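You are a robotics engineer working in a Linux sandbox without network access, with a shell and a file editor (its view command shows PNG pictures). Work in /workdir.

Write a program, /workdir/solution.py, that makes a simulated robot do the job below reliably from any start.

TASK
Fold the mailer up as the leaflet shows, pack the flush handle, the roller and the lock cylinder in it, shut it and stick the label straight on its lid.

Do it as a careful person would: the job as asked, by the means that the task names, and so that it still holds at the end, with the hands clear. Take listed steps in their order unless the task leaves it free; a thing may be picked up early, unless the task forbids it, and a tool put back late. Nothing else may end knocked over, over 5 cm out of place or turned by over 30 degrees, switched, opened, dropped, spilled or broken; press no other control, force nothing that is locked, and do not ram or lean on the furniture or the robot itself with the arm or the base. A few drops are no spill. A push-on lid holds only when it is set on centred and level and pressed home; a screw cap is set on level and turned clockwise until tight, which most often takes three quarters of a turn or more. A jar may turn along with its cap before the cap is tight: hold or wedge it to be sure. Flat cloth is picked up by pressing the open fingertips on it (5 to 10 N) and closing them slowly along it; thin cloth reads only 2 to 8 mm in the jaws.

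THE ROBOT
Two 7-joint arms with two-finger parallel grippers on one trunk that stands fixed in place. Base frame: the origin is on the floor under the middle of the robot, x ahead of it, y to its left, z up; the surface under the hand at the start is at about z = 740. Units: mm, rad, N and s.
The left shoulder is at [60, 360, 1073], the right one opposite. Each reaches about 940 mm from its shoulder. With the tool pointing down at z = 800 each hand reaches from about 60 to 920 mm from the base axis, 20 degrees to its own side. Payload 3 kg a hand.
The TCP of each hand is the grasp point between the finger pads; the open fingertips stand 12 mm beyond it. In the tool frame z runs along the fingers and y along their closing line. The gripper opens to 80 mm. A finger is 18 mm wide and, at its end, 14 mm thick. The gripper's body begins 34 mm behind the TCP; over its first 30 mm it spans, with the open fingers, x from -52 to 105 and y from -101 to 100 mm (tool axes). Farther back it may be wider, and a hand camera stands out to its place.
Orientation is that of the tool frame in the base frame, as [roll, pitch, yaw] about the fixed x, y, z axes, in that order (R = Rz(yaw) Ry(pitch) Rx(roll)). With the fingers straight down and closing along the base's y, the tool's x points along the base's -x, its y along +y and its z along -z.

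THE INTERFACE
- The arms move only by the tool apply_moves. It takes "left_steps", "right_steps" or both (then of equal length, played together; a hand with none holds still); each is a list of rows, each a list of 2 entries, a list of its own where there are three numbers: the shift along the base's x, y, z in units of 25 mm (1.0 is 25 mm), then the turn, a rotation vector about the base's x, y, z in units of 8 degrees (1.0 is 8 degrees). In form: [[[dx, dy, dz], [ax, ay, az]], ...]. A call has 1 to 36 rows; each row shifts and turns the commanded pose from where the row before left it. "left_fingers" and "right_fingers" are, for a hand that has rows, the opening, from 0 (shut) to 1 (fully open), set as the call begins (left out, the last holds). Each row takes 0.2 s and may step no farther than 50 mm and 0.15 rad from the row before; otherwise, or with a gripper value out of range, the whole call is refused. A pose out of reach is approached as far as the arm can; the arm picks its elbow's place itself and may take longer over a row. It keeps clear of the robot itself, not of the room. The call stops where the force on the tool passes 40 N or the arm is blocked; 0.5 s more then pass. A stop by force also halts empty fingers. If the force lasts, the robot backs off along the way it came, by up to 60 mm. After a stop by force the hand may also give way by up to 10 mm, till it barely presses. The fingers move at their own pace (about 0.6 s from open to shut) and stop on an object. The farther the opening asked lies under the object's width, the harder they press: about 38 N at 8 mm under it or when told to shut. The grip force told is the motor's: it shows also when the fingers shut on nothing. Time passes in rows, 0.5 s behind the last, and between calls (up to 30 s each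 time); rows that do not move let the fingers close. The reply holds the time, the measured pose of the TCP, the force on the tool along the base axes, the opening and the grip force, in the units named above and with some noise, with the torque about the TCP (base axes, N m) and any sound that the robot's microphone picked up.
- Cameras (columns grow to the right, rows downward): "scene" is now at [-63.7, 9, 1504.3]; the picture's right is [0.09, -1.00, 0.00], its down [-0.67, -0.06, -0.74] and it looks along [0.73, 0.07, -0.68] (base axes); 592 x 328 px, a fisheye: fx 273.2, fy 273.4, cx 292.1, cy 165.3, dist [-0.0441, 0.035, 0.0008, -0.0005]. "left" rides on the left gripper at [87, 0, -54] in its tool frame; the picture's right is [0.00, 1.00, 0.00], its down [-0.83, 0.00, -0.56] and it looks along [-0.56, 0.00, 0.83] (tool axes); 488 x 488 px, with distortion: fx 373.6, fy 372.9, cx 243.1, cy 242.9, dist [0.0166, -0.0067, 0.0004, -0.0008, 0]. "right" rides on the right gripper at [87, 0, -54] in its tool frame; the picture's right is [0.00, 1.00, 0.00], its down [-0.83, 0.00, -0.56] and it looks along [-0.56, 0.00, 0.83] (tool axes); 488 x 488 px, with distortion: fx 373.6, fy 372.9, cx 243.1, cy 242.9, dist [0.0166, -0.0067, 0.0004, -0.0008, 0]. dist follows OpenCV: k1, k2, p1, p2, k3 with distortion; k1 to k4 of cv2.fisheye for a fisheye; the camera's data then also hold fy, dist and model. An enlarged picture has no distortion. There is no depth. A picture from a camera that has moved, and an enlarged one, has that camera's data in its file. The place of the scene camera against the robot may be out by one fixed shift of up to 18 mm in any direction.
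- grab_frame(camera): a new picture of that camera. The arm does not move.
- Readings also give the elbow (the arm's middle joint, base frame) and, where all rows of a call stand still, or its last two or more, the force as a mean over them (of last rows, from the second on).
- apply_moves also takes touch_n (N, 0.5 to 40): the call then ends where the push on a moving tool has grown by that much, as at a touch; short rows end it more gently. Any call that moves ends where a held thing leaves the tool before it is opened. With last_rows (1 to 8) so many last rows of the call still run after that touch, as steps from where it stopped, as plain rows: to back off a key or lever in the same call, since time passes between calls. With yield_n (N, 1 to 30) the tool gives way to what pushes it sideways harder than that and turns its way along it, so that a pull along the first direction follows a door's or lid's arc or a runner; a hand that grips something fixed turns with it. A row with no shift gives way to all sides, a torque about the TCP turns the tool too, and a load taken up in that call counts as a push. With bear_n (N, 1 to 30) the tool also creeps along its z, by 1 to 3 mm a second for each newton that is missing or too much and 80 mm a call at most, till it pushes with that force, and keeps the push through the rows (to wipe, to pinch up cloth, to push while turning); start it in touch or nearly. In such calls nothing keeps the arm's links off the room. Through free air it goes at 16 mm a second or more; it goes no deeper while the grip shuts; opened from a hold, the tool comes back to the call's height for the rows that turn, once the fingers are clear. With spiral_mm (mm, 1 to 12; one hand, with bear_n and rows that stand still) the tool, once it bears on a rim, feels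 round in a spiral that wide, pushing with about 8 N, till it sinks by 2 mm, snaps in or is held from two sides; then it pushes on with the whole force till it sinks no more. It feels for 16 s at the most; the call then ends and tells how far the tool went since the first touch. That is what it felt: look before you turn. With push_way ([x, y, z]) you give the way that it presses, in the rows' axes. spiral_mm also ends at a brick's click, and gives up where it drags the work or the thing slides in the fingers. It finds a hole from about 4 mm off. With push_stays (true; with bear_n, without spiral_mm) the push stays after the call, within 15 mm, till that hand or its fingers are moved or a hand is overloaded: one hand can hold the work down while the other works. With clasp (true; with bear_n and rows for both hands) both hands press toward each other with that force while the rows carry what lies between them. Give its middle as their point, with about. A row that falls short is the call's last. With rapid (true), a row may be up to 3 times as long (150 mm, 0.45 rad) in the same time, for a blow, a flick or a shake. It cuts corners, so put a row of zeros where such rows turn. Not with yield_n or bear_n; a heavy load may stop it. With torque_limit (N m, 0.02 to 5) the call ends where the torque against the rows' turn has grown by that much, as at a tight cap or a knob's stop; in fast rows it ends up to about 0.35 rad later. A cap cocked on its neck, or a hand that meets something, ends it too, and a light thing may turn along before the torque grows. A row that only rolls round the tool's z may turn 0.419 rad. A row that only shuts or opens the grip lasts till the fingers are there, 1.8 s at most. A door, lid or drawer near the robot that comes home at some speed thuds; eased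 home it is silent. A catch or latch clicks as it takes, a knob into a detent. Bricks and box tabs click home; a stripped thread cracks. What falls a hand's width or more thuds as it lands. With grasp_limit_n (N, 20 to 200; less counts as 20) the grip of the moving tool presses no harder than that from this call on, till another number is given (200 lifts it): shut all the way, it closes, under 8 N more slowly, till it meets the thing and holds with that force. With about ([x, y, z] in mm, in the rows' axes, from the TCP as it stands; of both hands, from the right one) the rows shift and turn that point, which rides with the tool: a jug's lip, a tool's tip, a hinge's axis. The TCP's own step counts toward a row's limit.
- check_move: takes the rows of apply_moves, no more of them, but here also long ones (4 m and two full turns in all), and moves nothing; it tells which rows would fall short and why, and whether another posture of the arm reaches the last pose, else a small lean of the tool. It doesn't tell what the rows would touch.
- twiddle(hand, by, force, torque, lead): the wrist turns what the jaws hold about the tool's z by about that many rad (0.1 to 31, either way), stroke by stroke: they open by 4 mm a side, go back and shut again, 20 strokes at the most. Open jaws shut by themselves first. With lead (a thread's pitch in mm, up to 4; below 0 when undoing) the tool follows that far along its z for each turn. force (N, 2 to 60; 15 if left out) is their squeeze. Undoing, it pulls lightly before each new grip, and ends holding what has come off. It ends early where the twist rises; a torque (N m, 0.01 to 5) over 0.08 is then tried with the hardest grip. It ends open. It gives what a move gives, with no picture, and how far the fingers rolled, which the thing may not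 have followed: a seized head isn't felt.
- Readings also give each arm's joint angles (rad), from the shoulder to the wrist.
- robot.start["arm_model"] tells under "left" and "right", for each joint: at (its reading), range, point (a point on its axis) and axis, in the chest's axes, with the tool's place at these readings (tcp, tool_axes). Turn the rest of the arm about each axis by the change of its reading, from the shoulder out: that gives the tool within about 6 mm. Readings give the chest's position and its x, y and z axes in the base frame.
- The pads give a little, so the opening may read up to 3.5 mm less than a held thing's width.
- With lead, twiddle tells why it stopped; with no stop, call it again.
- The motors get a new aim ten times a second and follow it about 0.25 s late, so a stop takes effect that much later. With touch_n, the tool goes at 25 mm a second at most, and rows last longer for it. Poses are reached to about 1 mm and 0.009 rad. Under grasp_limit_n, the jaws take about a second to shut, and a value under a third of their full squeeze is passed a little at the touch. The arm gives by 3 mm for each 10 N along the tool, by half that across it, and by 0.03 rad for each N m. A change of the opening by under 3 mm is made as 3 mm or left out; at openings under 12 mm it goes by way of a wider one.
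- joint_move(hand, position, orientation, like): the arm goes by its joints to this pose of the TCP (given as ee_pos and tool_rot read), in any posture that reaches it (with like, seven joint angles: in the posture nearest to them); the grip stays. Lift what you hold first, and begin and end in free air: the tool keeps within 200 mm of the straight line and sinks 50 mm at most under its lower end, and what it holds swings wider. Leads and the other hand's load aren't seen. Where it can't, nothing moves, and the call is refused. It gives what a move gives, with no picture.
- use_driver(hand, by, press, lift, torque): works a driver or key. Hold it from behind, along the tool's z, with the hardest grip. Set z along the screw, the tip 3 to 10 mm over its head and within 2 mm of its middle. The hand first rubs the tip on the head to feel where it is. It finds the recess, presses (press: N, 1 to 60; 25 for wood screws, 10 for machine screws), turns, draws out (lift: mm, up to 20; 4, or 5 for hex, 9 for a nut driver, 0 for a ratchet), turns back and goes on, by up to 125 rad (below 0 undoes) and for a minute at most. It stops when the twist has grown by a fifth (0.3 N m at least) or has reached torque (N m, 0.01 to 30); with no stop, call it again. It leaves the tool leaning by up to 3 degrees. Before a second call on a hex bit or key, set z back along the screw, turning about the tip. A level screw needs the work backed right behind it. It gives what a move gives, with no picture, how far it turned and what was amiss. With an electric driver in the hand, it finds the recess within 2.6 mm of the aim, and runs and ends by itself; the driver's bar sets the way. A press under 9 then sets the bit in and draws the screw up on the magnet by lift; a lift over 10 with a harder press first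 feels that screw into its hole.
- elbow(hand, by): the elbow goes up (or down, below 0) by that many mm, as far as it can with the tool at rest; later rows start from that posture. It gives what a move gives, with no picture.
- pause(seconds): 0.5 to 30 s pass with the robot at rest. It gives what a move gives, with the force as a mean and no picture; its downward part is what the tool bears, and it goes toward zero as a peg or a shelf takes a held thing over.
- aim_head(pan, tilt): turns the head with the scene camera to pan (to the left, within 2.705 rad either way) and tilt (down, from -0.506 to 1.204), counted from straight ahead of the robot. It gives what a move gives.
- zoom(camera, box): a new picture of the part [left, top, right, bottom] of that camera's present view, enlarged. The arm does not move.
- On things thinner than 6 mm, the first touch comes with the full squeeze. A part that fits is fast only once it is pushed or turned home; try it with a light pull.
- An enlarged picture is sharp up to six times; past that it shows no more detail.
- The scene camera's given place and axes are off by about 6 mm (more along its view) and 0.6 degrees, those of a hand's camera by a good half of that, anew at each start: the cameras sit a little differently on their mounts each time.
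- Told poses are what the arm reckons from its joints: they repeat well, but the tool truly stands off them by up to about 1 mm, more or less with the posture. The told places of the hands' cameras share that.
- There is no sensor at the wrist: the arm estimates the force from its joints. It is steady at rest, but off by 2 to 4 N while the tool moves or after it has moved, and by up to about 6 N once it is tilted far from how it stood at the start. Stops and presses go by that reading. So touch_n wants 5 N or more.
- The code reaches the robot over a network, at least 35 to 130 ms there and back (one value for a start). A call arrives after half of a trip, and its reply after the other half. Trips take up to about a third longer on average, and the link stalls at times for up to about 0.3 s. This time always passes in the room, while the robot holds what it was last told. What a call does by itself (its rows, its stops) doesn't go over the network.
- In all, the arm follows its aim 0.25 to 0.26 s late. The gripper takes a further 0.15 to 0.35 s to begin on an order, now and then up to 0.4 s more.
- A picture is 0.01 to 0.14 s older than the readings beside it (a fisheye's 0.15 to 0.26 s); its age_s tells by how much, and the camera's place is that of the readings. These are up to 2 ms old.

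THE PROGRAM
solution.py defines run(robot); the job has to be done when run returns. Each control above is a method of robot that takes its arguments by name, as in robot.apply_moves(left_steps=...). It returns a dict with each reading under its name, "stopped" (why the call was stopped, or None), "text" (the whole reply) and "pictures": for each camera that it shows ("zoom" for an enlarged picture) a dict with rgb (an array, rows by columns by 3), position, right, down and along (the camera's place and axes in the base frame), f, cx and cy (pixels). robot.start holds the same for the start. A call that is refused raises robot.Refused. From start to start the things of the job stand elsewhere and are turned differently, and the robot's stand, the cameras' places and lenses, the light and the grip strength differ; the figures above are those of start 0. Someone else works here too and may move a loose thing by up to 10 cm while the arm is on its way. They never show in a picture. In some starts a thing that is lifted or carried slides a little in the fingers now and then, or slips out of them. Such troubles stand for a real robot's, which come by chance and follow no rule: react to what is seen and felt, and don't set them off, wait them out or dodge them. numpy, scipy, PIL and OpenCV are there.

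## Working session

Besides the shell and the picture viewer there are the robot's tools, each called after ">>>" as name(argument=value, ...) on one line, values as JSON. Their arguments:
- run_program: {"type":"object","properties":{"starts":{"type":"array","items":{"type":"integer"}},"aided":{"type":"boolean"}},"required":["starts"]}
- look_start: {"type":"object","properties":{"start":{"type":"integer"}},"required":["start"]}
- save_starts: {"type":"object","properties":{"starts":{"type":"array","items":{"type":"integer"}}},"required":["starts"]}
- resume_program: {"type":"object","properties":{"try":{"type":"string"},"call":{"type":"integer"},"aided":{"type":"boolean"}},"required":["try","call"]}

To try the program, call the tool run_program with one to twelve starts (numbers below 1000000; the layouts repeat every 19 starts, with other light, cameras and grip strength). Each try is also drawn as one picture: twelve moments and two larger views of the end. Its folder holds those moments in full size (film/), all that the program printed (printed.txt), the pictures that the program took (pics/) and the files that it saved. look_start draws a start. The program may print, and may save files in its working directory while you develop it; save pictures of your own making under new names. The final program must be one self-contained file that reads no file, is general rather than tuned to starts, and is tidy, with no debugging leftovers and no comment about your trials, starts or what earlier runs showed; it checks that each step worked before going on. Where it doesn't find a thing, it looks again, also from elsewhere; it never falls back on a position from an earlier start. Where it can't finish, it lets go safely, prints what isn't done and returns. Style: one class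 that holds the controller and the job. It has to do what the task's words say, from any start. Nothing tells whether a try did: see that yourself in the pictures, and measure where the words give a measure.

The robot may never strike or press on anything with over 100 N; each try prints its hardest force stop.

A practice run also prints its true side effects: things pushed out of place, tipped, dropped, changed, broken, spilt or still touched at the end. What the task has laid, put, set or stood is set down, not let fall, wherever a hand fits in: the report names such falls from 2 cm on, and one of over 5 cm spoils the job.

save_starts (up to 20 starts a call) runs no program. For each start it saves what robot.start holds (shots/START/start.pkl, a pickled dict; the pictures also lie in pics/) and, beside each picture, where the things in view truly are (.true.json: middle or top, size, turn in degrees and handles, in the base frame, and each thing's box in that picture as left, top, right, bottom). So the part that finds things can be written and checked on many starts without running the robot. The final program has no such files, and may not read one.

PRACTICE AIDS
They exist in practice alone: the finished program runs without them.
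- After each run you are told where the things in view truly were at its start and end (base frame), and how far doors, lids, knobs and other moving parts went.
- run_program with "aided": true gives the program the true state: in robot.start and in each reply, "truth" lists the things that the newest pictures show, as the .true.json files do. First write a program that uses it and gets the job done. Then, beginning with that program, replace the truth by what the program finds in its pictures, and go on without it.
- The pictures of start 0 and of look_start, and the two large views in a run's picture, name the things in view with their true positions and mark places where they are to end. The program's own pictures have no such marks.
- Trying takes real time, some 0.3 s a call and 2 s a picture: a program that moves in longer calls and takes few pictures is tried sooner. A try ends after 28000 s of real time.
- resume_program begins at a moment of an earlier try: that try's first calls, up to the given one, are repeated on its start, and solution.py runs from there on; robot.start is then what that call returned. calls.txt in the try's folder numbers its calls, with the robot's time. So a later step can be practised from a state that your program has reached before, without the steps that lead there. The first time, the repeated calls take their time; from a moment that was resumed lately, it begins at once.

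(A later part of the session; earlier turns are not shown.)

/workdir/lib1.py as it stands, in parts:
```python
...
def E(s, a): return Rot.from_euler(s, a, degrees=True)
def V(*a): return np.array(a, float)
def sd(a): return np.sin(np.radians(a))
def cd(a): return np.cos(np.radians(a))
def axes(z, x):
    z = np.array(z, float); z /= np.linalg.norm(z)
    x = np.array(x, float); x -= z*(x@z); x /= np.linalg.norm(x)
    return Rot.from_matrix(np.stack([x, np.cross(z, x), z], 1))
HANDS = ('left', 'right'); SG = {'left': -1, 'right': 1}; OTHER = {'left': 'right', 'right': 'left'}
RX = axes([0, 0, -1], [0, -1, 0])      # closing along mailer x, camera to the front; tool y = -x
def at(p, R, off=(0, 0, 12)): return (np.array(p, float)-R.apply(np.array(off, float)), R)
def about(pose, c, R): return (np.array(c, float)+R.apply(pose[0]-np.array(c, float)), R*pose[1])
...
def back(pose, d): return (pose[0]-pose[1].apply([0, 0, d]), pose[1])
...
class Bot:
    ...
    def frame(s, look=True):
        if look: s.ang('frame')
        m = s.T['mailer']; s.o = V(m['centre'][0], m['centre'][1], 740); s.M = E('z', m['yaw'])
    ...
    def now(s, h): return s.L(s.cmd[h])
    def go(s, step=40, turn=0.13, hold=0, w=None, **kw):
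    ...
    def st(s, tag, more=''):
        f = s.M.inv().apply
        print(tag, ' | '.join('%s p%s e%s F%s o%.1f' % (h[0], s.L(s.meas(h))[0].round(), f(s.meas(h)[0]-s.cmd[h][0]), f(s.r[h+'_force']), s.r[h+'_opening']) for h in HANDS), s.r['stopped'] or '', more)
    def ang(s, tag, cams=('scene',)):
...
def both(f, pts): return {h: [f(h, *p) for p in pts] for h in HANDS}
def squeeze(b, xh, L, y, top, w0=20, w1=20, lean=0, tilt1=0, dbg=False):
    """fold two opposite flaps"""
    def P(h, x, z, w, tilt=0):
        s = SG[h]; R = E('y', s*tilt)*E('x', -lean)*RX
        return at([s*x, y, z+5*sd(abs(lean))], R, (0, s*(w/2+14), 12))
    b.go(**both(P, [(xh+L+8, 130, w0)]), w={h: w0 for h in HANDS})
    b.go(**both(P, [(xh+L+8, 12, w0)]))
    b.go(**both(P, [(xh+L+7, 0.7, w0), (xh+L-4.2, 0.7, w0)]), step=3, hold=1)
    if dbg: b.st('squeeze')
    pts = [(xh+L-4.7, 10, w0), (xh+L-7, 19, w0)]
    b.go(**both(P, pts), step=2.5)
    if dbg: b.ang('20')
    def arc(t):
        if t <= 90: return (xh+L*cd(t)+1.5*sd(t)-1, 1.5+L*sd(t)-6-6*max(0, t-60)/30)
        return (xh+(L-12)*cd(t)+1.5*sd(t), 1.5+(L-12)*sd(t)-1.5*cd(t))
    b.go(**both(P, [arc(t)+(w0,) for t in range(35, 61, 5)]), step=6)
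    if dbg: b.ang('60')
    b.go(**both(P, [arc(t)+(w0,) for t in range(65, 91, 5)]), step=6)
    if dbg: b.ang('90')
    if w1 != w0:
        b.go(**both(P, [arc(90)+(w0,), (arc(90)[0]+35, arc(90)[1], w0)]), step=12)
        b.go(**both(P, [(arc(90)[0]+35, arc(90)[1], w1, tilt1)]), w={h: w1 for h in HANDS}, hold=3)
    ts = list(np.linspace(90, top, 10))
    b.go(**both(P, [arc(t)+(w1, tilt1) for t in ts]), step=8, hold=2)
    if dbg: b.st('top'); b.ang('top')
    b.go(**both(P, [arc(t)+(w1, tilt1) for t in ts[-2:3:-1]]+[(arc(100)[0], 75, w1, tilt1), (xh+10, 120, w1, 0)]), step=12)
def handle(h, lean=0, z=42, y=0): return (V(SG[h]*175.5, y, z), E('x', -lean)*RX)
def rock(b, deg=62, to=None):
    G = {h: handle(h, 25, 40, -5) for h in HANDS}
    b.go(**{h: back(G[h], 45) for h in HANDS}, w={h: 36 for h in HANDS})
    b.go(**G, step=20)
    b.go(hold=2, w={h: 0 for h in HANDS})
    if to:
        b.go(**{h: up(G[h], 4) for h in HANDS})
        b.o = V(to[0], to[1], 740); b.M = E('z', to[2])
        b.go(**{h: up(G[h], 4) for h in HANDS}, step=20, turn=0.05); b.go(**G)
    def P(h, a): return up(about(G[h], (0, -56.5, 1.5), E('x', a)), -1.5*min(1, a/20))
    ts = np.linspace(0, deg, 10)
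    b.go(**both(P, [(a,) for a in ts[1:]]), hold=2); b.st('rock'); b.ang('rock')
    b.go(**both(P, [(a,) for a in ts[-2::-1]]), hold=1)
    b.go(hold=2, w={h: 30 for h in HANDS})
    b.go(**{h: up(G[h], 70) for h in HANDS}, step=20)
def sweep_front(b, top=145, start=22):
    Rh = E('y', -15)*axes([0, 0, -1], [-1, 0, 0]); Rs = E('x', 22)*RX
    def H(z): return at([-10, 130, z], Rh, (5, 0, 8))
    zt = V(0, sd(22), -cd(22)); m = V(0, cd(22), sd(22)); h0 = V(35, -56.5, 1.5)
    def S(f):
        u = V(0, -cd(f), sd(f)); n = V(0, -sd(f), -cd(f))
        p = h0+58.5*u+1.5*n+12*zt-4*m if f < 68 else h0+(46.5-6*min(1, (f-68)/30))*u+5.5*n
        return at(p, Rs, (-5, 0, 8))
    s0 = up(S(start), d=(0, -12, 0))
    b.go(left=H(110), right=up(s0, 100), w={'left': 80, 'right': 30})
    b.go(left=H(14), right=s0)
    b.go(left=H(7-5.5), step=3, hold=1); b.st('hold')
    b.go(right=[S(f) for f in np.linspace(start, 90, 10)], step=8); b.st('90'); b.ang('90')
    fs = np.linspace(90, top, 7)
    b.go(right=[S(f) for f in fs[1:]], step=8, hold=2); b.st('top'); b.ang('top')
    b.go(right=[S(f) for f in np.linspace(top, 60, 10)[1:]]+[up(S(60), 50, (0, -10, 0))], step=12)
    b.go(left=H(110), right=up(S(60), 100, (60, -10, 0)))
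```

>>> resume_program(try="runs/034_start10", call=13, aided=true)

```text
start 10: the program ran to its end; ended at 53 s after 23 calls; force stops 0; side effects: none; picture: runs/036_start10/film.png
truly, at the start (base frame, mm): mailer middle [531.0, -124.0, 741.0], turned -86.0 degrees; flush handle middle [750.0, 133.0, 748.0], turned 94.0 degrees; mailer inside top [535.0, -124.0, 743.0], turned -86.0 degrees; roller middle [375.0, 151.0, 748.0], turned 123.0 degrees; lock cylinder middle [467.0, 181.0, 747.0], turned -46.0 degrees; label middle [656.0, -441.0, 815.0], turned -95.0 degrees; mailer right outer wall middle [541.0, -262.0, 741.0], turned to -0.0 degrees (shut 90.0, open 0.0); mailer right front ear middle [456.0, -259.0, 741.0], turned to -0.0 degrees (shut 90.0, open 0.0); mailer right wall top middle [543.0, -295.0, 741.0], turned to 0.0 degrees (shut 90.0, open 0.0); mailer front wall middle [446.0, -130.0, 741.0], turned to 0.0 degrees (shut 90.0, open 0.0); mailer right inner wall middle [545.0, -327.0, 741.0], turned to 0.0 degrees (shut 90.0, open 0.0); mailer right back ear middle [625.0, -248.0, 741.0], turned to 0.0 degrees (shut 90.0, open 0.0); mailer back wall middle [617.0, -118.0, 741.0], turned to -0.0 degrees (shut 90.0, open 0.0); mailer right lid wing middle [710.0, -231.0, 741.0], turned to 0.0 degrees (shut 90.0, open 0.0); mailer lid middle [701.0, -113.0, 741.0], turned to -0.0 degrees (shut 90.0, open 0.0); mailer left front ear middle [438.0, 0.0, 741.0], turned to -0.0 degrees (shut 90.0, open 0.0)
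truly, at the end (base frame, mm): mailer middle [530.0, -61.0, 742.0], turned -87.0 degrees; flush handle middle [750.0, 133.0, 748.0], turned 94.0 degrees; mailer inside top [534.0, -61.0, 743.0], turned -87.0 degrees; roller middle [375.0, 151.0, 748.0], turned 123.0 degrees; lock cylinder middle [467.0, 181.0, 747.0], turned -46.0 degrees; label middle [656.0, -441.0, 815.0], turned -95.0 degrees; mailer back wall middle [616.0, -57.0, 742.0], turned to -0.0 degrees (shut 90.0, open 0.0); mailer lid middle [700.0, -52.0, 742.0], turned to 0.0 degrees (shut 90.0, open 0.0); mailer right front ear middle [456.0, -195.0, 757.0], turned to 0.0 degrees (shut 90.0, open 0.0); mailer front wall middle [449.0, -65.0, 757.0], turned to 33.0 degrees (shut 90.0, open 0.0); mailer left back ear middle [608.0, 73.0, 742.0], turned to 0.6 degrees (shut 90.0, open 0.0); mailer right back ear middle [621.0, -187.0, 742.0], turned to 0.5 degrees (shut 90.0, open 0.0); mailer left lid wing middle [695.0, 66.0, 742.0], turned to 0.6 degrees (shut 90.0, open 0.0); mailer right lid wing middle [707.0, -171.0, 742.0], turned to 0.1 degrees (shut 90.0, open 0.0); mailer tuck flap middle [781.0, -48.0, 742.0], turned to 0.1 degrees (shut 90.0, open 0.0); mailer right inner wall middle [538.0, -237.0, 772.0], turned to 81.8 degrees (shut 90.0, open 0.0)
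truly, parts that move: mailer right outer wall turns from 90 (shut) to 0 (open) degrees: -0 at the start, -6.7 to 1.6 on the way, 0.8 at the end; mailer right front ear turns from 90 (shut) to 0 (open) degrees: -0 at the start, -0 to -0 on the way, 0 at the end; mailer right wall top turns from 90 (shut) to 0 (open) degrees: 0 at the start, 0 to 6.5 on the way, 4.3 at the end; mailer front wall turns from 90 (shut) to 0 (open) degrees: 0 at the start, 0 to 66.7 on the way, 33 at the end; mailer right inner wall turns from 90 (shut) to 0 (open) degrees: 0 at the start, 0 to 93 on the way, 81.8 at the end; mailer right back ear turns from 90 (shut) to 0 (open) degrees: 0 at the start, 0 to 0.5 on the way, 0.5 at the end; mailer back wall turns from 90 (shut) to 0 (open) degrees: -0 at the start, -0 to 10.3 on the way, -0 at the end; mailer right lid wing turns from 90 (shut) to 0 (open) degrees: 0 at the start, 0 to 0.1 on the way, 0.1 at the end
  [1] frame: Rinner=82 Linner=82 Rtop=6 Ltop=6 Louter=1 
rock l p[-174.  -67.   65.] e[ 1.5 -0.8  1.8] F[ 2.3 -2.1  7.7] o2.5 | r p[174. -66.  66.] e[-1.3  0.6  2.9] F[-3.1  0.8  5.5] o2.8  
  [9] rock: Rinner=93 Linner=94 Rtop=3 Ltop=2 Router=-7 Louter=-7 @[ -0. -39.  54.] yaw+0.0 tilt61
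  [13] frame: Rinner=82 Linner=82 Rtop=4 Ltop=2 @[-0. -2.  2.] yaw+0.0 tilt0
hold l p[ -7. 130.  17.] e[0.  0.2 6.3] F[-1.3 -3.1 13.9] o80.0 | r p[  35. -130.   15.] e[-0.2 -0.4  0.1] F[-0.2  1.7 -0.7] o29.4  
90 l p[ -7. 133.  17.] e[-0.2  3.3  6.2] F[ 0.   5.8 10.9] o79.0 | r p[ 34. -71.  50.] e[-0.6 -1.8  0.4] F[ 2.2 -9.6  1.7] o29.4  
  [18] 90: front=60 back=10 Rtop=4 @[ 1.  5. 12.] yaw+1.0 tilt10
top l p[ -9. 135.  17.] e[-1.5  5.4  6.2] F[-2.9  8.3 11.4] o79.0 | r p[ 35. -38.  35.] e[-0.1 -3.4  0.2] F[  3.  -13.9   3.1] o29.1  
  [20] top: back=7 front=67 Router=2 Rtop=4 @[ 1. 35.  8.] yaw+3.0 tilt7
  [23] rest: front=33 Rinner=82 @[ 1. 32.  2.] yaw+3.0 tilt0
```

```bash
cd /workdir; ls runs/036_start10/film runs/036_start10/pics | head -40; cat runs/036_start10/calls.txt | tail -12
```

```text
runs/036_start10/film:
00_18s.png
01_18s.png
02_18s.png
03_23s.png
04_30s.png
05_30s.png
06_36s.png
07_43s.png
08_45s.png
09_48s.png
10_53s.png
11_53s.png

runs/036_start10/pics:
018_scene.json
018_scene.png
019_scene.json
019_scene.png
029_scene.json
029_scene.png
034_scene.json
034_scene.png
040_scene.json
040_scene.png
042_scene.json
042_scene.png
045_scene.json
045_scene.png
25 36.4 s apply_moves
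26 36.5 s grab_frame
27 39.7 s apply_moves
28 40.9 s apply_moves
29 42.6 s apply_moves
30 45.4 s apply_moves
31 45.5 s grab_frame
32 47.7 s apply_moves
33 47.9 s grab_frame
34 51.3 s apply_moves
35 52.5 s apply_moves
36 52.5 s grab_frame
```

View /workdir/runs/036_start10/film.png

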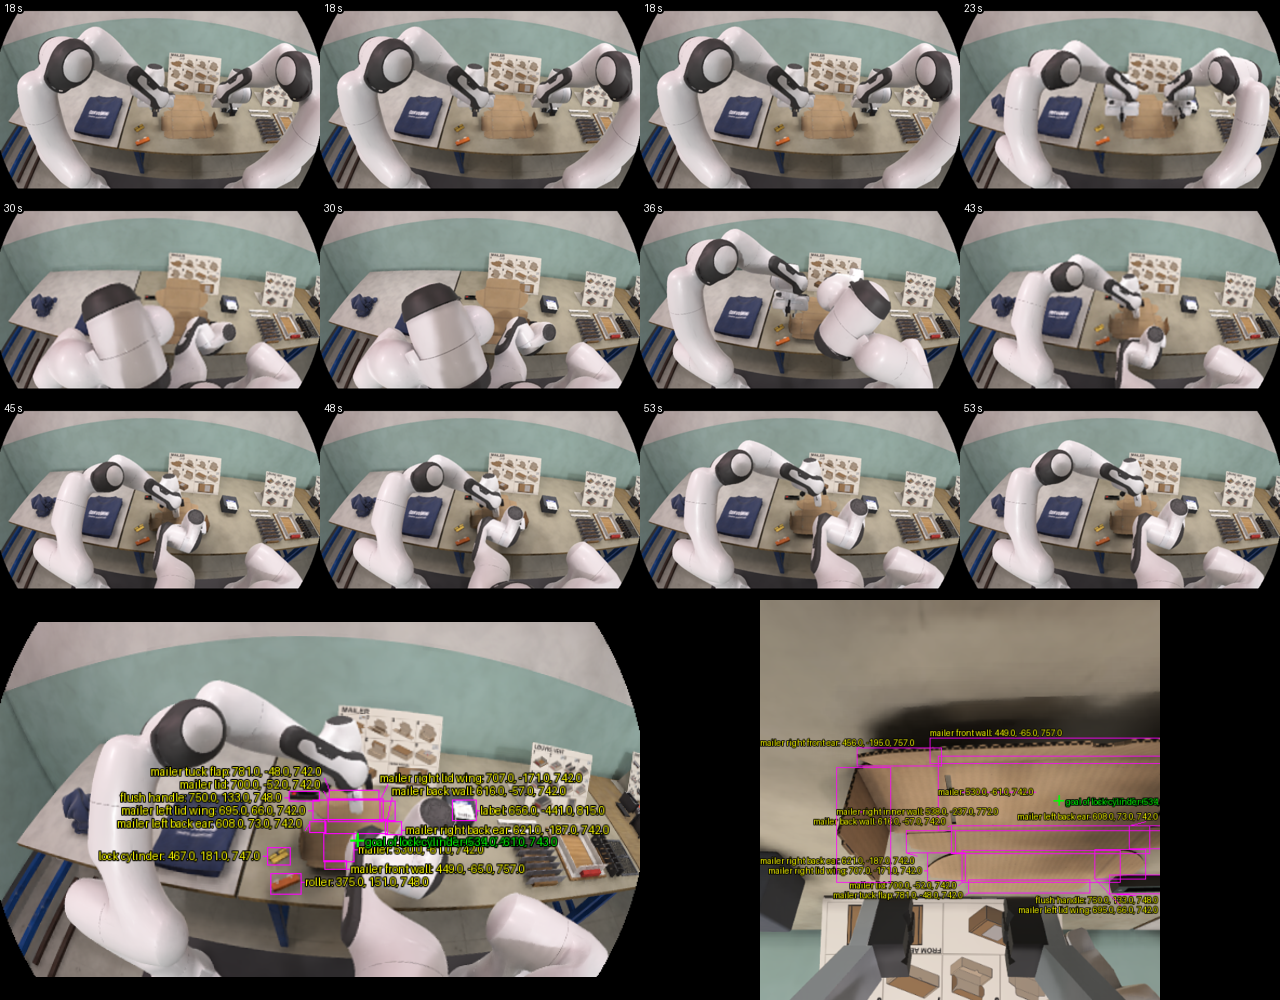

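```bash
cd /workdir
python3 - <<'E'
s=open('lib1.py').read()
a=s.index("def squeeze("); z=s.index("def handle(")
s=s[:a]+'''def squeeze(b, xh, L, y, top, w=20, tilt=0, dbg=False):
    """fold two opposite flaps"""
    def P(h, x, z, t=0):
        s = SG[h]; R = E('y', s*tilt*np.clip((t-45)/45, 0, 1))*RX
        return at([s*x, y, z], R, (0, s*(w/2+14), 12))
    b.go(**both(P, [(xh+L+8, 130)]), w={h: w for h in HANDS})
    b.go(**both(P, [(xh+L+8, 12)]))
    b.go(**both(P, [(xh+L+7, 0.7), (xh+L-4.2, 0.7)]), step=3, hold=1)
    if dbg: b.st('squeeze')
    b.go(**both(P, [(xh+L-4.7, 10), (xh+L-7, 19)]), step=2.5)
    if dbg: b.ang('20')
    def arc(t):
        if t <= 90: return (xh+L*cd(t)+1.5*sd(t)-1, 1.5+L*sd(t)-6-6*max(0, t-60)/30, t)
        return (xh+(L-12)*cd(t)+1.5*sd(t), 1.5+(L-12)*sd(t)-1.5*cd(t), t)
    b.go(**both(P, [arc(t) for t in range(35, 91, 5)]), step=6)
    if dbg: b.ang('90')
    ts = list(np.linspace(90, top, 8))
    b.go(**both(P, [arc(t) for t in ts[1:]]), step=8, hold=2)
    if dbg: b.ang('top')
    b.go(**both(P, [arc(t) for t in np.linspace(top, 100, 5)[1:]]+[(arc(100)[0]+6, 75, 90), (xh+20, 120, 90)]), step=12)
'''+s[z:]
a=s.index("def sweep_front(")
s=s[:a]+'''HF = V(0, -56.5, 1.5)
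def park(h): return (V(SG[h]*260, -20, 190), RX)
def front_wall(b, h='right', top=126, cam=1, d=18):
    s = SG[h]
    def P(f, out=0, dz=0):
        u = V(0, -cd(f), sd(f))
        return at(HF+V(s*35, 0, dz)+(58.5-d+out)*u, axes(-u, (s*cam, 0, 0)))
    b.go(**{h: P(58, 50, 20), OTHER[h]: park(OTHER[h])}, w={h: 68})
    b.go(**{h: [P(58, 30), P(58, -1)]}, step=12)
    b.go(hold=4, w={h: 0}); b.st('hook'); b.ang('hook')
    b.go(**{h: [P(f) for f in np.linspace(58, top, 12)[1:]]}, hold=2); b.st('top'); b.ang('top', (OTHER[h],))
    b.go(**{h: [P(f) for f in np.linspace(top, 76, 8)[1:]]}, hold=1)
    b.go(hold=2, w={h: 30})
    b.go(**{h: P(76, 70)}, step=20)
def grip_handle(b, h, tilt=12):
    G = about(handle(h), (SG[h]*175.2, 0, 2), E('y', SG[h]*tilt))
    b.go(**{h: back(G, 60)}, w={h: 44}); b.go(**{h: G}, step=20); b.go(hold=2, w={h: 0})
def let_go(b, h, w=30, d=60):
    b.go(hold=2, w={h: w}); b.go(**{h: back(b.now(h), d)}, step=20)
def front_ear(b, h, f, top=138):
    s = SG[h]; u = V(0, -cd(f), sd(f)); n = V(0, sd(f), cd(f))
    def P(a, out=0):
        e = cd(a)*V(s, 0, 0)+sd(a)*n
        return at(HF+V(s*104.8, 0, 0)+39*e+(27+out)*u, axes(-u, -e))
    b.go(**{h: P(0, 75)}, w={h: 36}); b.go(**{h: P(0)}, step=20); b.go(hold=2, w={h: 0}); b.st('ear')
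    b.go(**{h: [P(a) for a in np.linspace(0, top, 20)[1:]]}, hold=2); b.st('top'); b.ang('top')
    b.go(**{h: [P(a) for a in np.linspace(top, 80, 9)[1:]]})
    let_go(b, h, 24, 70)
'''
open('lib1.py','w').write(s)
E
cat > exp.py <<'E'
def main(b):
    b.frame(False)
    squeeze(b, 104.8, 51.2, 79, 145, w=60, tilt=10, dbg=True); b.frame()
    squeeze(b, 174.2, 55.8, 0, 172); b.frame()
    rock(b, 68, to=(500, -60, -90)); b.frame()
    front_wall(b); b.frame()
E
cat lib1.py exp.py > solution.py
```

```text
(no output)
```

>>> run_program(starts=[10], aided=true)

```text
start 10: the program ran to its end; ended at 4 s after 3 calls; force stops 1, the hardest at 40 N; side effects: sp label is still touched; picture: runs/037_start10/film.png
truly, at the start (base frame, mm): mailer middle [531.0, -124.0, 741.0], turned -86.0 degrees; flush handle middle [750.0, 133.0, 748.0], turned 94.0 degrees; mailer inside top [535.0, -124.0, 743.0], turned -86.0 degrees; roller middle [375.0, 151.0, 748.0], turned 123.0 degrees; lock cylinder middle [467.0, 181.0, 747.0], turned -46.0 degrees; label middle [656.0, -441.0, 815.0], turned -95.0 degrees; mailer right outer wall middle [541.0, -262.0, 741.0], turned to -0.0 degrees (shut 90.0, open 0.0); mailer right front ear middle [456.0, -259.0, 741.0], turned to -0.0 degrees (shut 90.0, open 0.0); mailer right wall top middle [543.0, -295.0, 741.0], turned to 0.0 degrees (shut 90.0, open 0.0); mailer front wall middle [446.0, -130.0, 741.0], turned to 0.0 degrees (shut 90.0, open 0.0); mailer right inner wall middle [545.0, -327.0, 741.0], turned to 0.0 degrees (shut 90.0, open 0.0); mailer right back ear middle [625.0, -248.0, 741.0], turned to 0.0 degrees (shut 90.0, open 0.0); mailer back wall middle [617.0, -118.0, 741.0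], turned to -0.0 degrees (shut 90.0, open 0.0); mailer right lid wing middle [710.0, -231.0, 741.0], turned to 0.0 degrees (shut 90.0, open 0.0); mailer lid middle [701.0, -113.0, 741.0], turned to -0.0 degrees (shut 90.0, open 0.0); mailer left front ear middle [438.0, 0.0, 741.0], turned to -0.0 degrees (shut 90.0, open 0.0)
truly, at the end (base frame, mm): mailer middle [531.0, -124.0, 741.0], turned -86.0 degrees; flush handle middle [750.0, 133.0, 748.0], turned 94.0 degrees; mailer inside top [535.0, -124.0, 743.0], turned -86.0 degrees; roller middle [375.0, 151.0, 748.0], turned 123.0 degrees; lock cylinder middle [467.0, 181.0, 747.0], turned -46.0 degrees; label middle [656.0, -441.0, 815.0], turned -95.0 degrees; mailer left inner wall middle [518.0, 79.0, 741.0], turned to 0.0 degrees (shut 90.0, open 0.0); mailer right back ear middle [625.0, -248.0, 741.0], turned to 0.0 degrees (shut 90.0, open 0.0); mailer right inner wall middle [545.0, -327.0, 741.0], turned to 0.0 degrees (shut 90.0, open 0.0); mailer left back ear middle [607.0, 11.0, 741.0], turned to 0.0 degrees (shut 90.0, open 0.0); mailer left wall top middle [520.0, 46.0, 741.0], turned to 0.0 degrees (shut 90.0, open 0.0); mailer right wall top middle [543.0, -295.0, 741.0], turned to 0.0 degrees (shut 90.0, open 0.0); mailer left outer wall middle [522.0, 14.0, 741.0], turned to -0.0 degrees (shut 90.0, open 0.0); mailer right outer wall middle [541.0, -262.0, 741.0], turned to -0.0 degrees (shut 90.0, open 0.0); mailer right lid wing middle [710.0, -231.0, 741.0], turned to 0.0 degrees (shut 90.0, open 0.0); mailer left lid wing middle [694.0, 6.0, 741.0], turned to 0.0 degrees (shut 90.0, open 0.0)
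truly, parts that move: mailer right outer wall turns from 90 (shut) to 0 (open) degrees: -0 at the start, -0 to -0 on the way, -0 at the end; mailer right front ear turns from 90 (shut) to 0 (open) degrees: -0 at the start, -0 to -0 on the way, -0 at the end; mailer right wall top turns from 90 (shut) to 0 (open) degrees: 0 at the start, 0 to 0 on the way, 0 at the end; mailer front wall turns from 90 (shut) to 0 (open) degrees: 0 at the start, 0 to 0 on the way, 0 at the end; mailer right inner wall turns from 90 (shut) to 0 (open) degrees: 0 at the start, 0 to 0 on the way, 0 at the end; mailer right back ear turns from 90 (shut) to 0 (open) degrees: 0 at the start, 0 to 0 on the way, 0 at the end; mailer back wall turns from 90 (shut) to 0 (open) degrees: -0 at the start, -0 to -0 on the way, -0 at the end; mailer right lid wing turns from 90 (shut) to 0 (open) degrees: 0 at the start, 0 to 0 on the way, 0 at the end
call 2 l p[-209.   80.   40.] e[-0.6  0.5 16.3] F[-0.3 -0.7  0.2] o60.1 | r p[207.  80.  41.] e[-1.   0.9 16.6] F[ 1.3 -0.4 -1.2] o60.1 stopped in row 3 (right hand): the force on the tool passed its limit at 40 N (the readings are from after the stop); the commanded pose is now the measured one 
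ABORT
  [3] end:  @[0. 0. 1.] yaw+0.0 tilt0
```

```bash
cd /workdir; python3 - <<'E'
s=open('lib1.py').read()
s=s.replace("def squeeze(b, xh, L, y, top, w=20, tilt=0, dbg=False):","def squeeze(b, xh, L, y, top, w=20, tilt=0, lean=0, dbg=False):")
s=s.replace("""s = SG[h]; R = E('y', s*tilt*np.clip((t-45)/45, 0, 1))*RX
        return at([s*x, y, z], R, (0, s*(w/2+14), 12))""","""s = SG[h]; R = E('y', s*tilt*np.clip((t-45)/45, 0, 1))*E('x', -lean)*RX
        return at([s*x, y, z+4], R, (-5*np.sign(lean), s*(w/2+14), 8))""")
open('lib1.py','w').write(s)
E
cat > exp.py <<'E'
def main(b):
    b.frame()
    rock(b, 68, to=(480, -60, -90)); b.frame()
    squeeze(b, 104.8, 51.2, 76, 145, w=40, tilt=15, lean=22, dbg=True); b.frame()
    front_wall(b); b.frame()
E
cat lib1.py exp.py > solution.py
```

```text
(no output)
```

>>> resume_program(try="runs/034_start10", call=13, aided=true)

```text
start 10: the program ran to its end; ended at 66 s after 30 calls; force stops 0; side effects: none; picture: runs/038_start10/film.png
truly, at the start (base frame, mm): mailer middle [531.0, -124.0, 741.0], turned -86.0 degrees; flush handle middle [750.0, 133.0, 748.0], turned 94.0 degrees; mailer inside top [535.0, -124.0, 743.0], turned -86.0 degrees; roller middle [375.0, 151.0, 748.0], turned 123.0 degrees; lock cylinder middle [467.0, 181.0, 747.0], turned -46.0 degrees; label middle [656.0, -441.0, 815.0], turned -95.0 degrees; mailer right outer wall middle [541.0, -262.0, 741.0], turned to -0.0 degrees (shut 90.0, open 0.0); mailer right front ear middle [456.0, -259.0, 741.0], turned to -0.0 degrees (shut 90.0, open 0.0); mailer right wall top middle [543.0, -295.0, 741.0], turned to 0.0 degrees (shut 90.0, open 0.0); mailer front wall middle [446.0, -130.0, 741.0], turned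 to 0.0 degrees (shut 90.0, open 0.0); mailer right inner wall middle [545.0, -327.0, 741.0], turned to 0.0 degrees (shut 90.0, open 0.0); mailer right back ear middle [625.0, -248.0, 741.0], turned to 0.0 degrees (shut 90.0, open 0.0); mailer back wall middle [617.0, -118.0, 741.0], turned to -0.0 degrees (shut 90.0, open 0.0); mailer right lid wing middle [710.0, -231.0, 741.0], turned to 0.0 degrees (shut 90.0, open 0.0); mailer lid middle [701.0, -113.0, 741.0], turned to -0.0 degrees (shut 90.0, open 0.0); mailer left front ear middle [438.0, 0.0, 741.0], turned to -0.0 degrees (shut 90.0, open 0.0)
truly, at the end (base frame, mm): mailer middle [518.0, -57.0, 742.0], turned -90.0 degrees; flush handle middle [750.0, 133.0, 748.0], turned 94.0 degrees; roller middle [372.0, 154.0, 748.0], turned 123.0 degrees; lock cylinder middle [467.0, 181.0, 747.0], turned -46.0 degrees; label middle [656.0, -441.0, 815.0], turned -95.0 degrees; mailer front wall middle [437.0, -58.0, 756.0], turned to 30.5 degrees (shut 90.0, open 0.0); mailer right front ear middle [439.0, -188.0, 756.0], turned to 0.0 degrees (shut 90.0, open 0.0); mailer right outer wall middle [519.0, -195.0, 742.0], turned to 0.1 degrees (shut 90.0, open 0.0); mailer left front ear middle [437.0, 72.0, 756.0], turned to 0.0 degrees (shut 90.0, open 0.0); mailer right inner wall middle [520.0, -233.0, 771.0], turned to 81.6 degrees (shut 90.0, open 0.0); mailer left inner wall middle [517.0, 120.0, 771.0], turned to 81.5 degrees (shut 90.0, open 0.0); mailer back wall middle [604.0, -57.0, 742.0], turned to 0.1 degrees (shut 90.0, open 0.0); mailer left outer wall middle [517.0, 81.0, 742.0], turned to 0.0 degrees (shut 90.0, open 0.0); mailer left wall top middle [517.0, 114.0, 742.0], turned to 3.0 degrees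 (shut 90.0, open 0.0); mailer left back ear middle [602.0, 54.0, 766.0], turned to 77.2 degrees (shut 90.0, open 0.0); mailer lid middle [689.0, -56.0, 742.0], turned to -0.1 degrees (shut 90.0, open 0.0)
truly, parts that move: mailer right outer wall turns from 90 (shut) to 0 (open) degrees: -0 at the start, -7 to 1.7 on the way, 0.1 at the end; mailer right front ear turns from 90 (shut) to 0 (open) degrees: -0 at the start, -0 to -0 on the way, 0 at the end; mailer right wall top turns from 90 (shut) to 0 (open) degrees: 0 at the start, 0 to 6.5 on the way, 4.1 at the end; mailer front wall turns from 90 (shut) to 0 (open) degrees: 0 at the start, 0 to 32.2 on the way, 30.5 at the end; mailer right inner wall turns from 90 (shut) to 0 (open) degrees: 0 at the start, 0 to 92.4 on the way, 81.6 at the end; mailer right back ear turns from 90 (shut) to 0 (open) degrees: 0 at the start, 0 to 146.6 on the way, 75.7 at the end; mailer back wall turns from 90 (shut) to 0 (open) degrees: -0 at the start, -0 to 0.7 on the way, 0.1 at the end; mailer right lid wing turns from 90 (shut) to 0 (open) degrees: 0 at the start, 0 to 0.1 on the way, 0.1 at the end
  [1] frame: Rinner=82 Linner=82 Rtop=6 Ltop=6 Louter=1 
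rock l p[-174.  -73.   65.] e[ 1.3 -0.4  2.7] F[ 4.9 -0.1 10.5] o2.5 | r p[174. -73.  65.] e[-1.1  0.   2.9] F[-3.8  0.8  9.7] o2.8  
  [9] rock: Rinner=92 Linner=92 Rtop=3 Ltop=3 Router=-7 Louter=-6 @[ -0. -44.  56.] yaw+0.0 tilt67
  [13] frame: Rinner=82 Linner=82 Rtop=4 Ltop=3 @[-0. -2.  2.] yaw+0.0 tilt0
squeeze l p[-191.   75.   15.] e[-4.9  0.3  0.7] F[-10.8  -2.4   3.6] o38.1 | r p[190.  75.  15.] e[3.8 0.6 1.1] F[10.7 -2.4  2.4] o38.1  
  [18] 20: Lbe=19 Rbe=19 Rinner=82 Linner=82 Rtop=4 Ltop=3 @[0. 0. 2.] yaw+0.0 tilt0
  [20] 90: Lbe=97 Rbe=90 Rinner=82 Linner=82 Rtop=4 Ltop=3 @[-3.  0.  2.] yaw+0.0 tilt0
  [22] top: Lbe=150 Rbe=147 Rinner=82 Rtop=4 Ltop=3 Linner=82 @[-2.  0.  2.] yaw+0.0 tilt0
  [24] frame: Lbe=77 Rbe=76 Rinner=82 Linner=82 Rtop=4 Ltop=3 @[-2.  0.  2.] yaw+0.0 tilt0
hook l p[-261.  -19.  189.] e[-1.   0.7 -0.8] F[-1.9 -1.3 -0.3] o39.7 | r p[ 35. -83.  45.] e[-0.1  0.7 -0.6] F[ 0.6  1.  -0.1] o2.5  
  [28] hook: front=32 Rtop=4 Rinner=82 Linner=82 Rbe=76 @[ 0. 27.  3.] yaw+1.0 tilt1
call 29 l p[-261.  -19.  189.] e[-1.   0.7 -0.8] F[-1.6 -2.1  0.5] o39.7 | r p[ 35. -55.  53.] e[ -0.  -29.7   8.8] F[ 1.2 -0.1 -1.2] o0.0 stopped in row 6 (right hand): the held thing left the tool; the commanded pose is now the measured one 
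ABORT
  [30] end: front=30 Rinner=82 Rtop=4 Linner=82 Rbe=76 Ltop=3 @[-1. 40.  2.] yaw+0.0 tilt0
```

```bash
cd /workdir
cat > exp.py <<'E'
def main(b):
    b.frame()
    xh, L, w = 174.2, 55.8, 20
    def P(h, x, z, side=1):
        s = SG[h]
        return at([s*x, 0, z], RX, (0, side*s*(w/2+14), 12))
    def arc(t): return (xh+(L-12)*cd(t)+1.5*sd(t), 1.5+(L-12)*sd(t)-1.5*cd(t))
    b.go(**both(P, [(195, 90), (195, 45)]))
    for top, wait, low in ((172, 0, 0), (172, 0, 0), (172, 100, 0), (180, 3, 1)):
        b.go(**both(P, [arc(t) for t in np.linspace(85, top, 7)]), step=12, hold=2+wait)
        if low: b.go(**both(P, [(arc(172)[0], 12), (150, 12), (150, 2)]), step=5, hold=5); b.st('low')
        b.ang('top')
        b.go(**both(P, [(arc(150)[0], 30)]+[arc(t) for t in np.linspace(140, 70, 5)]), step=12, hold=2); b.ang('rest')
    def arc2(t): return (xh+(L-12)*cd(t)-1.5*sd(t), 1.5+(L-12)*sd(t)+1.5*cd(t), -1)
    b.go(**both(P, [(195, 90), (150, 90, -1), (150, 45, -1)]))
    for low in (45, 3):
        b.go(**both(P, [arc2(t) for t in np.linspace(110, low, 8)]), step=12, hold=2); b.ang('low')
        b.go(**both(P, [arc2(t) for t in np.linspace(low, 110, 8)]), step=12, hold=2); b.ang('rest')
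E
cat lib1.py exp.py > solution.py
```

```text
(no output)
```

>>> resume_program(try="runs/034_start10", call=13, aided=true)

```text
start 10: the program ran to its end; ended at 82 s after 31 calls; force stops 0; side effects: none; picture: runs/039_start10/film.png
truly, at the start (base frame, mm): mailer middle [531.0, -124.0, 741.0], turned -86.0 degrees; flush handle middle [750.0, 133.0, 748.0], turned 94.0 degrees; mailer inside top [535.0, -124.0, 743.0], turned -86.0 degrees; roller middle [375.0, 151.0, 748.0], turned 123.0 degrees; lock cylinder middle [467.0, 181.0, 747.0], turned -46.0 degrees; label middle [656.0, -441.0, 815.0], turned -95.0 degrees; mailer right outer wall middle [541.0, -262.0, 741.0], turned to -0.0 degrees (shut 90.0, open 0.0); mailer right front ear middle [456.0, -259.0, 741.0], turned to -0.0 degrees (shut 90.0, open 0.0); mailer right wall top middle [543.0, -295.0, 741.0], turned to 0.0 degrees (shut 90.0, open 0.0); mailer front wall middle [446.0, -130.0, 741.0], turned to 0.0 degrees (shut 90.0, open 0.0); mailer right inner wall middle [545.0, -327.0, 741.0], turned to 0.0 degrees (shut 90.0, open 0.0); mailer right back ear middle [625.0, -248.0, 741.0], turned to 0.0 degrees (shut 90.0, open 0.0); mailer back wall middle [617.0, -118.0, 741.0], turned to -0.0 degrees (shut 90.0, open 0.0); mailer right lid wing middle [710.0, -231.0, 741.0], turned to 0.0 degrees (shut 90.0, open 0.0); mailer lid middle [701.0, -113.0, 741.0], turned to -0.0 degrees (shut 90.0, open 0.0); mailer left front ear middle [438.0, 0.0, 741.0], turned to -0.0 degrees (shut 90.0, open 0.0)
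truly, at the end (base frame, mm): mailer middle [533.0, -126.0, 742.0], turned -86.0 degrees; flush handle middle [750.0, 133.0, 748.0], turned 94.0 degrees; mailer inside top [537.0, -125.0, 743.0], turned -86.0 degrees; roller middle [375.0, 151.0, 748.0], turned 123.0 degrees; lock cylinder middle [467.0, 181.0, 747.0], turned -46.0 degrees; mailer left outer wall middle [523.0, 12.0, 742.0], turned to -0.4 degrees (shut 90.0, open 0.0); mailer right outer wall middle [543.0, -263.0, 742.0], turned to -0.4 degrees (shut 90.0, open 0.0); mailer left wall top middle [521.0, 45.0, 742.0], turned to 7.1 degrees (shut 90.0, open 0.0); mailer right wall top middle [545.0, -296.0, 742.0], turned to 7.4 degrees (shut 90.0, open 0.0); mailer left inner wall middle [519.0, 71.0, 760.0], turned to 29.5 degrees (shut 90.0, open 0.0); mailer right inner wall middle [547.0, -322.0, 760.0], turned to 29.5 degrees (shut 90.0, open 0.0); mailer left front ear middle [439.0, -2.0, 742.0], turned to 0.0 degrees (shut 90.0, open 0.0); mailer right front ear middle [458.0, -261.0, 742.0], turned to -0.0 degrees (shut 90.0, open 0.0); mailer right back ear middle [627.0, -249.0, 742.0], turned to 0.0 degrees (shut 90.0, open 0.0); mailer left back ear middle [608.0, 10.0, 742.0], turned to 0.0 degrees (shut 90.0, open 0.0); mailer front wall middle [448.0, -132.0, 742.0], turned to 0.1 degrees (shut 90.0, open 0.0)
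truly, parts that move: mailer right outer wall turns from 90 (shut) to 0 (open) degrees: -0 at the start, -2.7 to 0.9 on the way, -0.4 at the end; mailer right front ear turns from 90 (shut) to 0 (open) degrees: -0 at the start, -0 to -0 on the way, -0 at the end; mailer right wall top turns from 90 (shut) to 0 (open) degrees: 0 at the start, 0 to 25.7 on the way, 7.4 at the end; mailer front wall turns from 90 (shut) to 0 (open) degrees: 0 at the start, 0 to 0.1 on the way, 0.1 at the end; mailer right inner wall turns from 90 (shut) to 0 (open) degrees: 0 at the start, 0 to 154.4 on the way, 29.5 at the end; mailer right back ear turns from 90 (shut) to 0 (open) degrees: 0 at the start, 0 to 0 on the way, 0 at the end; mailer back wall turns from 90 (shut) to 0 (open) degrees: -0 at the start, -0 to -0 on the way, -0 at the end; mailer right lid wing turns from 90 (shut) to 0 (open) degrees: 0 at the start, 0 to 0 on the way, 0 at the end
  [1] frame: Rinner=82 Linner=82 Rtop=6 Ltop=6 Louter=1 
  [4] top: Rinner=154 Linner=154 Rtop=21 Ltop=20 @[0. 0. 1.] yaw+0.0 tilt0
  [6] rest: Rinner=86 Linner=86 Rtop=8 Ltop=7 @[ 1.  -0.1  1. ] yaw+0.0 tilt0
  [8] top: Rinner=154 Linner=154 Rtop=21 Ltop=20 @[0. 0. 1.] yaw+0.0 tilt0
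  [10] rest: Linner=88 Rinner=88 Ltop=7 Rtop=8 @[0. 0. 1.] yaw+0.0 tilt0
  [15] top: Rinner=154 Linner=154 Rtop=21 Ltop=20 @[0. 0. 1.] yaw+0.0 tilt0
  [17] rest: Linner=93 Rinner=92 Rtop=9 Ltop=9 @[0.1 1.  1. ] yaw+0.0 tilt0
low l p[-172.    1.   18.] e[1.8 0.6 4.1] F[-1.1 -2.1  8.1] o20.8 | r p[172.   1.  18.] e[-1.7  0.9  4.2] F[-4.1 -2.4 10. ] o20.5  
  [20] top: Rtop=25 Ltop=25 Rinner=154 Linner=154 @[0.1 1.  1. ] yaw+0.0 tilt0
  [22] rest: Rinner=93 Linner=93 Rtop=11 Ltop=11 @[1.1 0.9 2. ] yaw+0.0 tilt0
  [25] low: Rinner=43 Linner=44 Rtop=4 Ltop=3 Router=-2 Louter=-2 @[0.1 1.  4. ] yaw+0.0 tilt0
  [27] rest: Rinner=71 Linner=71 Rtop=7 Ltop=7 @[0.1 1.  2. ] yaw+0.0 tilt0
  [29] low: Linner=2 Rinner=2 Rtop=3 Ltop=3 Router=-3 Louter=-2 @[ 1.  -0.1  4. ] yaw+0.0 tilt0
  [31] rest: Ltop=7 Rtop=7 Linner=30 Rinner=30 @[ 1.  -0.1  2. ] yaw+0.0 tilt0
```

```bash
cd /workdir
python3 - <<'E'
s=open('lib1.py').read()
s=s.replace("G = {h: handle(h, 25, 40, -5) for h in HANDS}","G = {h: handle(h, 38, 42, 25) for h in HANDS}")
s=s.replace("b.go(**both(P, [(a,) for a in ts[1:]]), hold=2); b.st('rock'); b.ang('rock')","b.go(**both(P, [(a,) for a in ts[1:]]), hold=50); b.st('rock'); b.ang('rock')")
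s=s.replace("-1.5*min(1, a/20)","-0.5*min(1, a/20)")
s=s.replace("b.go(**both(P, [arc(t) for t in ts[1:]]), step=8, hold=2)","b.go(**both(P, [arc(t) for t in ts[1:]]), step=8, hold=50)")
s=s.replace("np.linspace(58, top, 12)[1:]]}, hold=2)","np.linspace(58, top, 12)[1:]]}, hold=120)")
s=s.replace("np.linspace(0, top, 20)[1:]]}, hold=2)","np.linspace(0, top, 20)[1:]]}, hold=60)")
s=s.replace("b.go(**{h: P(58, 50, 20), OTHER[h]: park(OTHER[h])}, w={h: 68})","b.go(**{h: P(55, 50, 20), OTHER[h]: park(OTHER[h])}, w={h: 36})").replace("[P(58, 30), P(58, -1)]","[P(55, 30), P(55, 0)]")
open('lib1.py','w').write(s)
E
cat > exp.py <<'E'
def main(b):
    b.frame()
    rock(b, 85, to=(490, -65, -90)); b.frame()
    squeeze(b, 104.8, 51.2, 76, 143, w=40, tilt=15, lean=22); b.frame()
    front_wall(b); b.frame()
    grip_handle(b, 'left')
    front_ear(b, 'right', b.T['mailer front wall']['now']); b.ang('ear')
E
cat lib1.py exp.py > solution.py
```

```text
(no output)
```

>>> resume_program(try="runs/034_start10", call=13, aided=true)

```text
start 10: the program ran to its end; ended at 154 s after 50 calls; force stops 0; side effects: sp box left inner is still touched; picture: runs/040_start10/film.png
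truly, at the start (base frame, mm): mailer middle [531.0, -124.0, 741.0], turned -86.0 degrees; flush handle middle [750.0, 133.0, 748.0], turned 94.0 degrees; mailer inside top [535.0, -124.0, 743.0], turned -86.0 degrees; roller middle [375.0, 151.0, 748.0], turned 123.0 degrees; lock cylinder middle [467.0, 181.0, 747.0], turned -46.0 degrees; label middle [656.0, -441.0, 815.0], turned -95.0 degrees; mailer right outer wall middle [541.0, -262.0, 741.0], turned to -0.0 degrees (shut 90.0, open 0.0); mailer right front ear middle [456.0, -259.0, 741.0], turned to -0.0 degrees (shut 90.0, open 0.0); mailer right wall top middle [543.0, -295.0, 741.0], turned to 0.0 degrees (shut 90.0, open 0.0); mailer front wall middle [446.0, -130.0, 741.0], turned to 0.0 degrees (shut 90.0, open 0.0); mailer right inner wall middle [545.0, -327.0, 741.0], turned to 0.0 degrees (shut 90.0, open 0.0); mailer right back ear middle [625.0, -248.0, 741.0], turned to 0.0 degrees (shut 90.0, open 0.0); mailer back wall middle [617.0, -118.0, 741.0], turned to -0.0 degrees (shut 90.0, open 0.0); mailer right lid wing middle [710.0, -231.0, 741.0], turned to 0.0 degrees (shut 90.0, open 0.0); mailer lid middle [701.0, -113.0, 741.0], turned to -0.0 degrees (shut 90.0, open 0.0); mailer left front ear middle [438.0, 0.0, 741.0], turned to -0.0 degrees (shut 90.0, open 0.0)
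truly, at the end (base frame, mm): mailer middle [498.0, -64.0, 742.0], turned -90.0 degrees; flush handle middle [750.0, 133.0, 748.0], turned 94.0 degrees; mailer inside top [502.0, -64.0, 743.0], turned -90.0 degrees; roller middle [372.0, 156.0, 748.0], turned 122.0 degrees; lock cylinder middle [467.0, 181.0, 747.0], turned -46.0 degrees; label middle [656.0, -441.0, 815.0], turned -95.0 degrees; mailer left inner wall middle [497.0, 116.0, 770.0], turned to 74.5 degrees (shut 90.0, open 0.0); mailer left wall top middle [497.0, 107.0, 742.0], turned to 3.6 degrees (shut 90.0, open 0.0); mailer left outer wall middle [497.0, 74.0, 742.0], turned to -0.0 degrees (shut 90.0, open 0.0); mailer right front ear middle [457.0, -173.0, 775.0], turned to 79.6 degrees (shut 90.0, open 0.0); mailer left front ear middle [433.0, 66.0, 769.0], turned to 0.1 degrees (shut 90.0, open 0.0); mailer right inner wall middle [498.0, -240.0, 772.0], turned to 81.6 degrees (shut 90.0, open 0.0); mailer left back ear middle [582.0, 42.0, 766.0], turned to 86.9 degrees (shut 90.0, open 0.0); mailer right outer wall middle [498.0, -202.0, 742.0], turned to 0.4 degrees (shut 90.0, open 0.0); mailer right wall top middle [498.0, -235.0, 742.0], turned to 4.7 degrees (shut 90.0, open 0.0); mailer front wall middle [433.0, -64.0, 770.0], turned to 74.0 degrees (shut 90.0, open 0.0)
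truly, parts that move: mailer right outer wall turns from 90 (shut) to 0 (open) degrees: -0 at the start, -4.5 to 1.5 on the way, 0.4 at the end; mailer right front ear turns from 90 (shut) to 0 (open) degrees: -0 at the start, -0.2 to 137.8 on the way, 79.6 at the end; mailer right wall top turns from 90 (shut) to 0 (open) degrees: 0 at the start, 0 to 6.5 on the way, 4.7 at the end; mailer front wall turns from 90 (shut) to 0 (open) degrees: 0 at the start, 0 to 125.5 on the way, 74 at the end; mailer right inner wall turns from 90 (shut) to 0 (open) degrees: 0 at the start, 0 to 88.6 on the way, 81.6 at the end; mailer right back ear turns from 90 (shut) to 0 (open) degrees: 0 at the start, 0 to 146.2 on the way, 86.6 at the end; mailer back wall turns from 90 (shut) to 0 (open) degrees: -0 at the start, -0 to -0 on the way, -0 at the end; mailer right lid wing turns from 90 (shut) to 0 (open) degrees: 0 at the start, 0 to 0.1 on the way, 0.1 at the end
  [1] frame: Rinner=82 Linner=82 Rtop=6 Ltop=6 Louter=1 
rock l p[-173.  -91.   92.] e[ 3.  -1.   6.8] F[ 5.1  1.4 22. ] o2.5 | r p[176. -89.  89.] e[0.2 0.4 2.9] F[-1.1  0.6  6. ] o2.5  
  [10] rock: Linner=88 Rinner=88 Ltop=4 Rtop=5 Router=-4 Louter=-2 @[  1. -57.  60.] yaw+0.0 tilt83
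  [14] frame: Rinner=82 Linner=82 Rtop=5 Ltop=4 @[ 1. -2.  2.] yaw+0.0 tilt0
  [23] frame: Lbe=87 Rbe=87 Rinner=82 Linner=82 Rtop=5 Ltop=4 @[-1. -1.  2.] yaw+0.0 tilt0
hook l p[-260.  -21.  189.] e[ 0.1 -0.6 -0.7] F[-0.5 -0.5 -2. ] o39.7 | r p[ 34. -86.  44.] e[-0.5  0.6 -0.1] F[1.5 1.4 2.6] o2.5  
  [27] hook: front=53 Rinner=82 Rtop=5 Linner=82 Rbe=87 @[1. 3. 1.] yaw+0.0 tilt0
top l p[-260.  -21.  189.] e[ 0.1 -0.6 -0.7] F[-0.9  0.4  0.3] o39.7 | r p[ 35. -24.  46.] e[0.  1.7 1.6] F[0.  0.3 3.3] o2.5  
  [32] top: front=126 Rbe=87 Rinner=82 Rtop=5 Lbe=87 @[1. 2. 1.] yaw+0.0 tilt0
  [36] frame: front=74 Linner=82 Rinner=82 Rtop=5 Ltop=4 Rbe=87 @[ 0. 10.  2.] yaw+0.0 tilt0
ear l p[-184.   -1.   41.] e[ 0.  -0.8 -0.2] F[-2.5  1.2 -0.4] o2.5 | r p[145. -65.  37.] e[ 1.2  2.5 -1.6] F[0.5 0.9 0.1] o2.5  
top l p[-182.   -1.   41.] e[ 1.5 -1.3  0. ] F[ 4.5 -1.5  0.1] o2.8 | r p[ 75. -40.  45.] e[-0.7  2.2 -0.9] F[-3.   1.9 -0.3] o2.5  
  [46] top: Linner=75 Rfe=138 Ltop=4 Louter=-2 front=74 Rinner=82 Rtop=5 Lbe=87 Rbe=87 @[ 1. -0.  2.] yaw+0.0 tilt0
  [50] ear: Linner=74 Ltop=4 Rfe=80 Rinner=82 Lbe=87 Rtop=5 front=74 Rbe=87 @[-1.  1.  2.] yaw+0.0 tilt0
```

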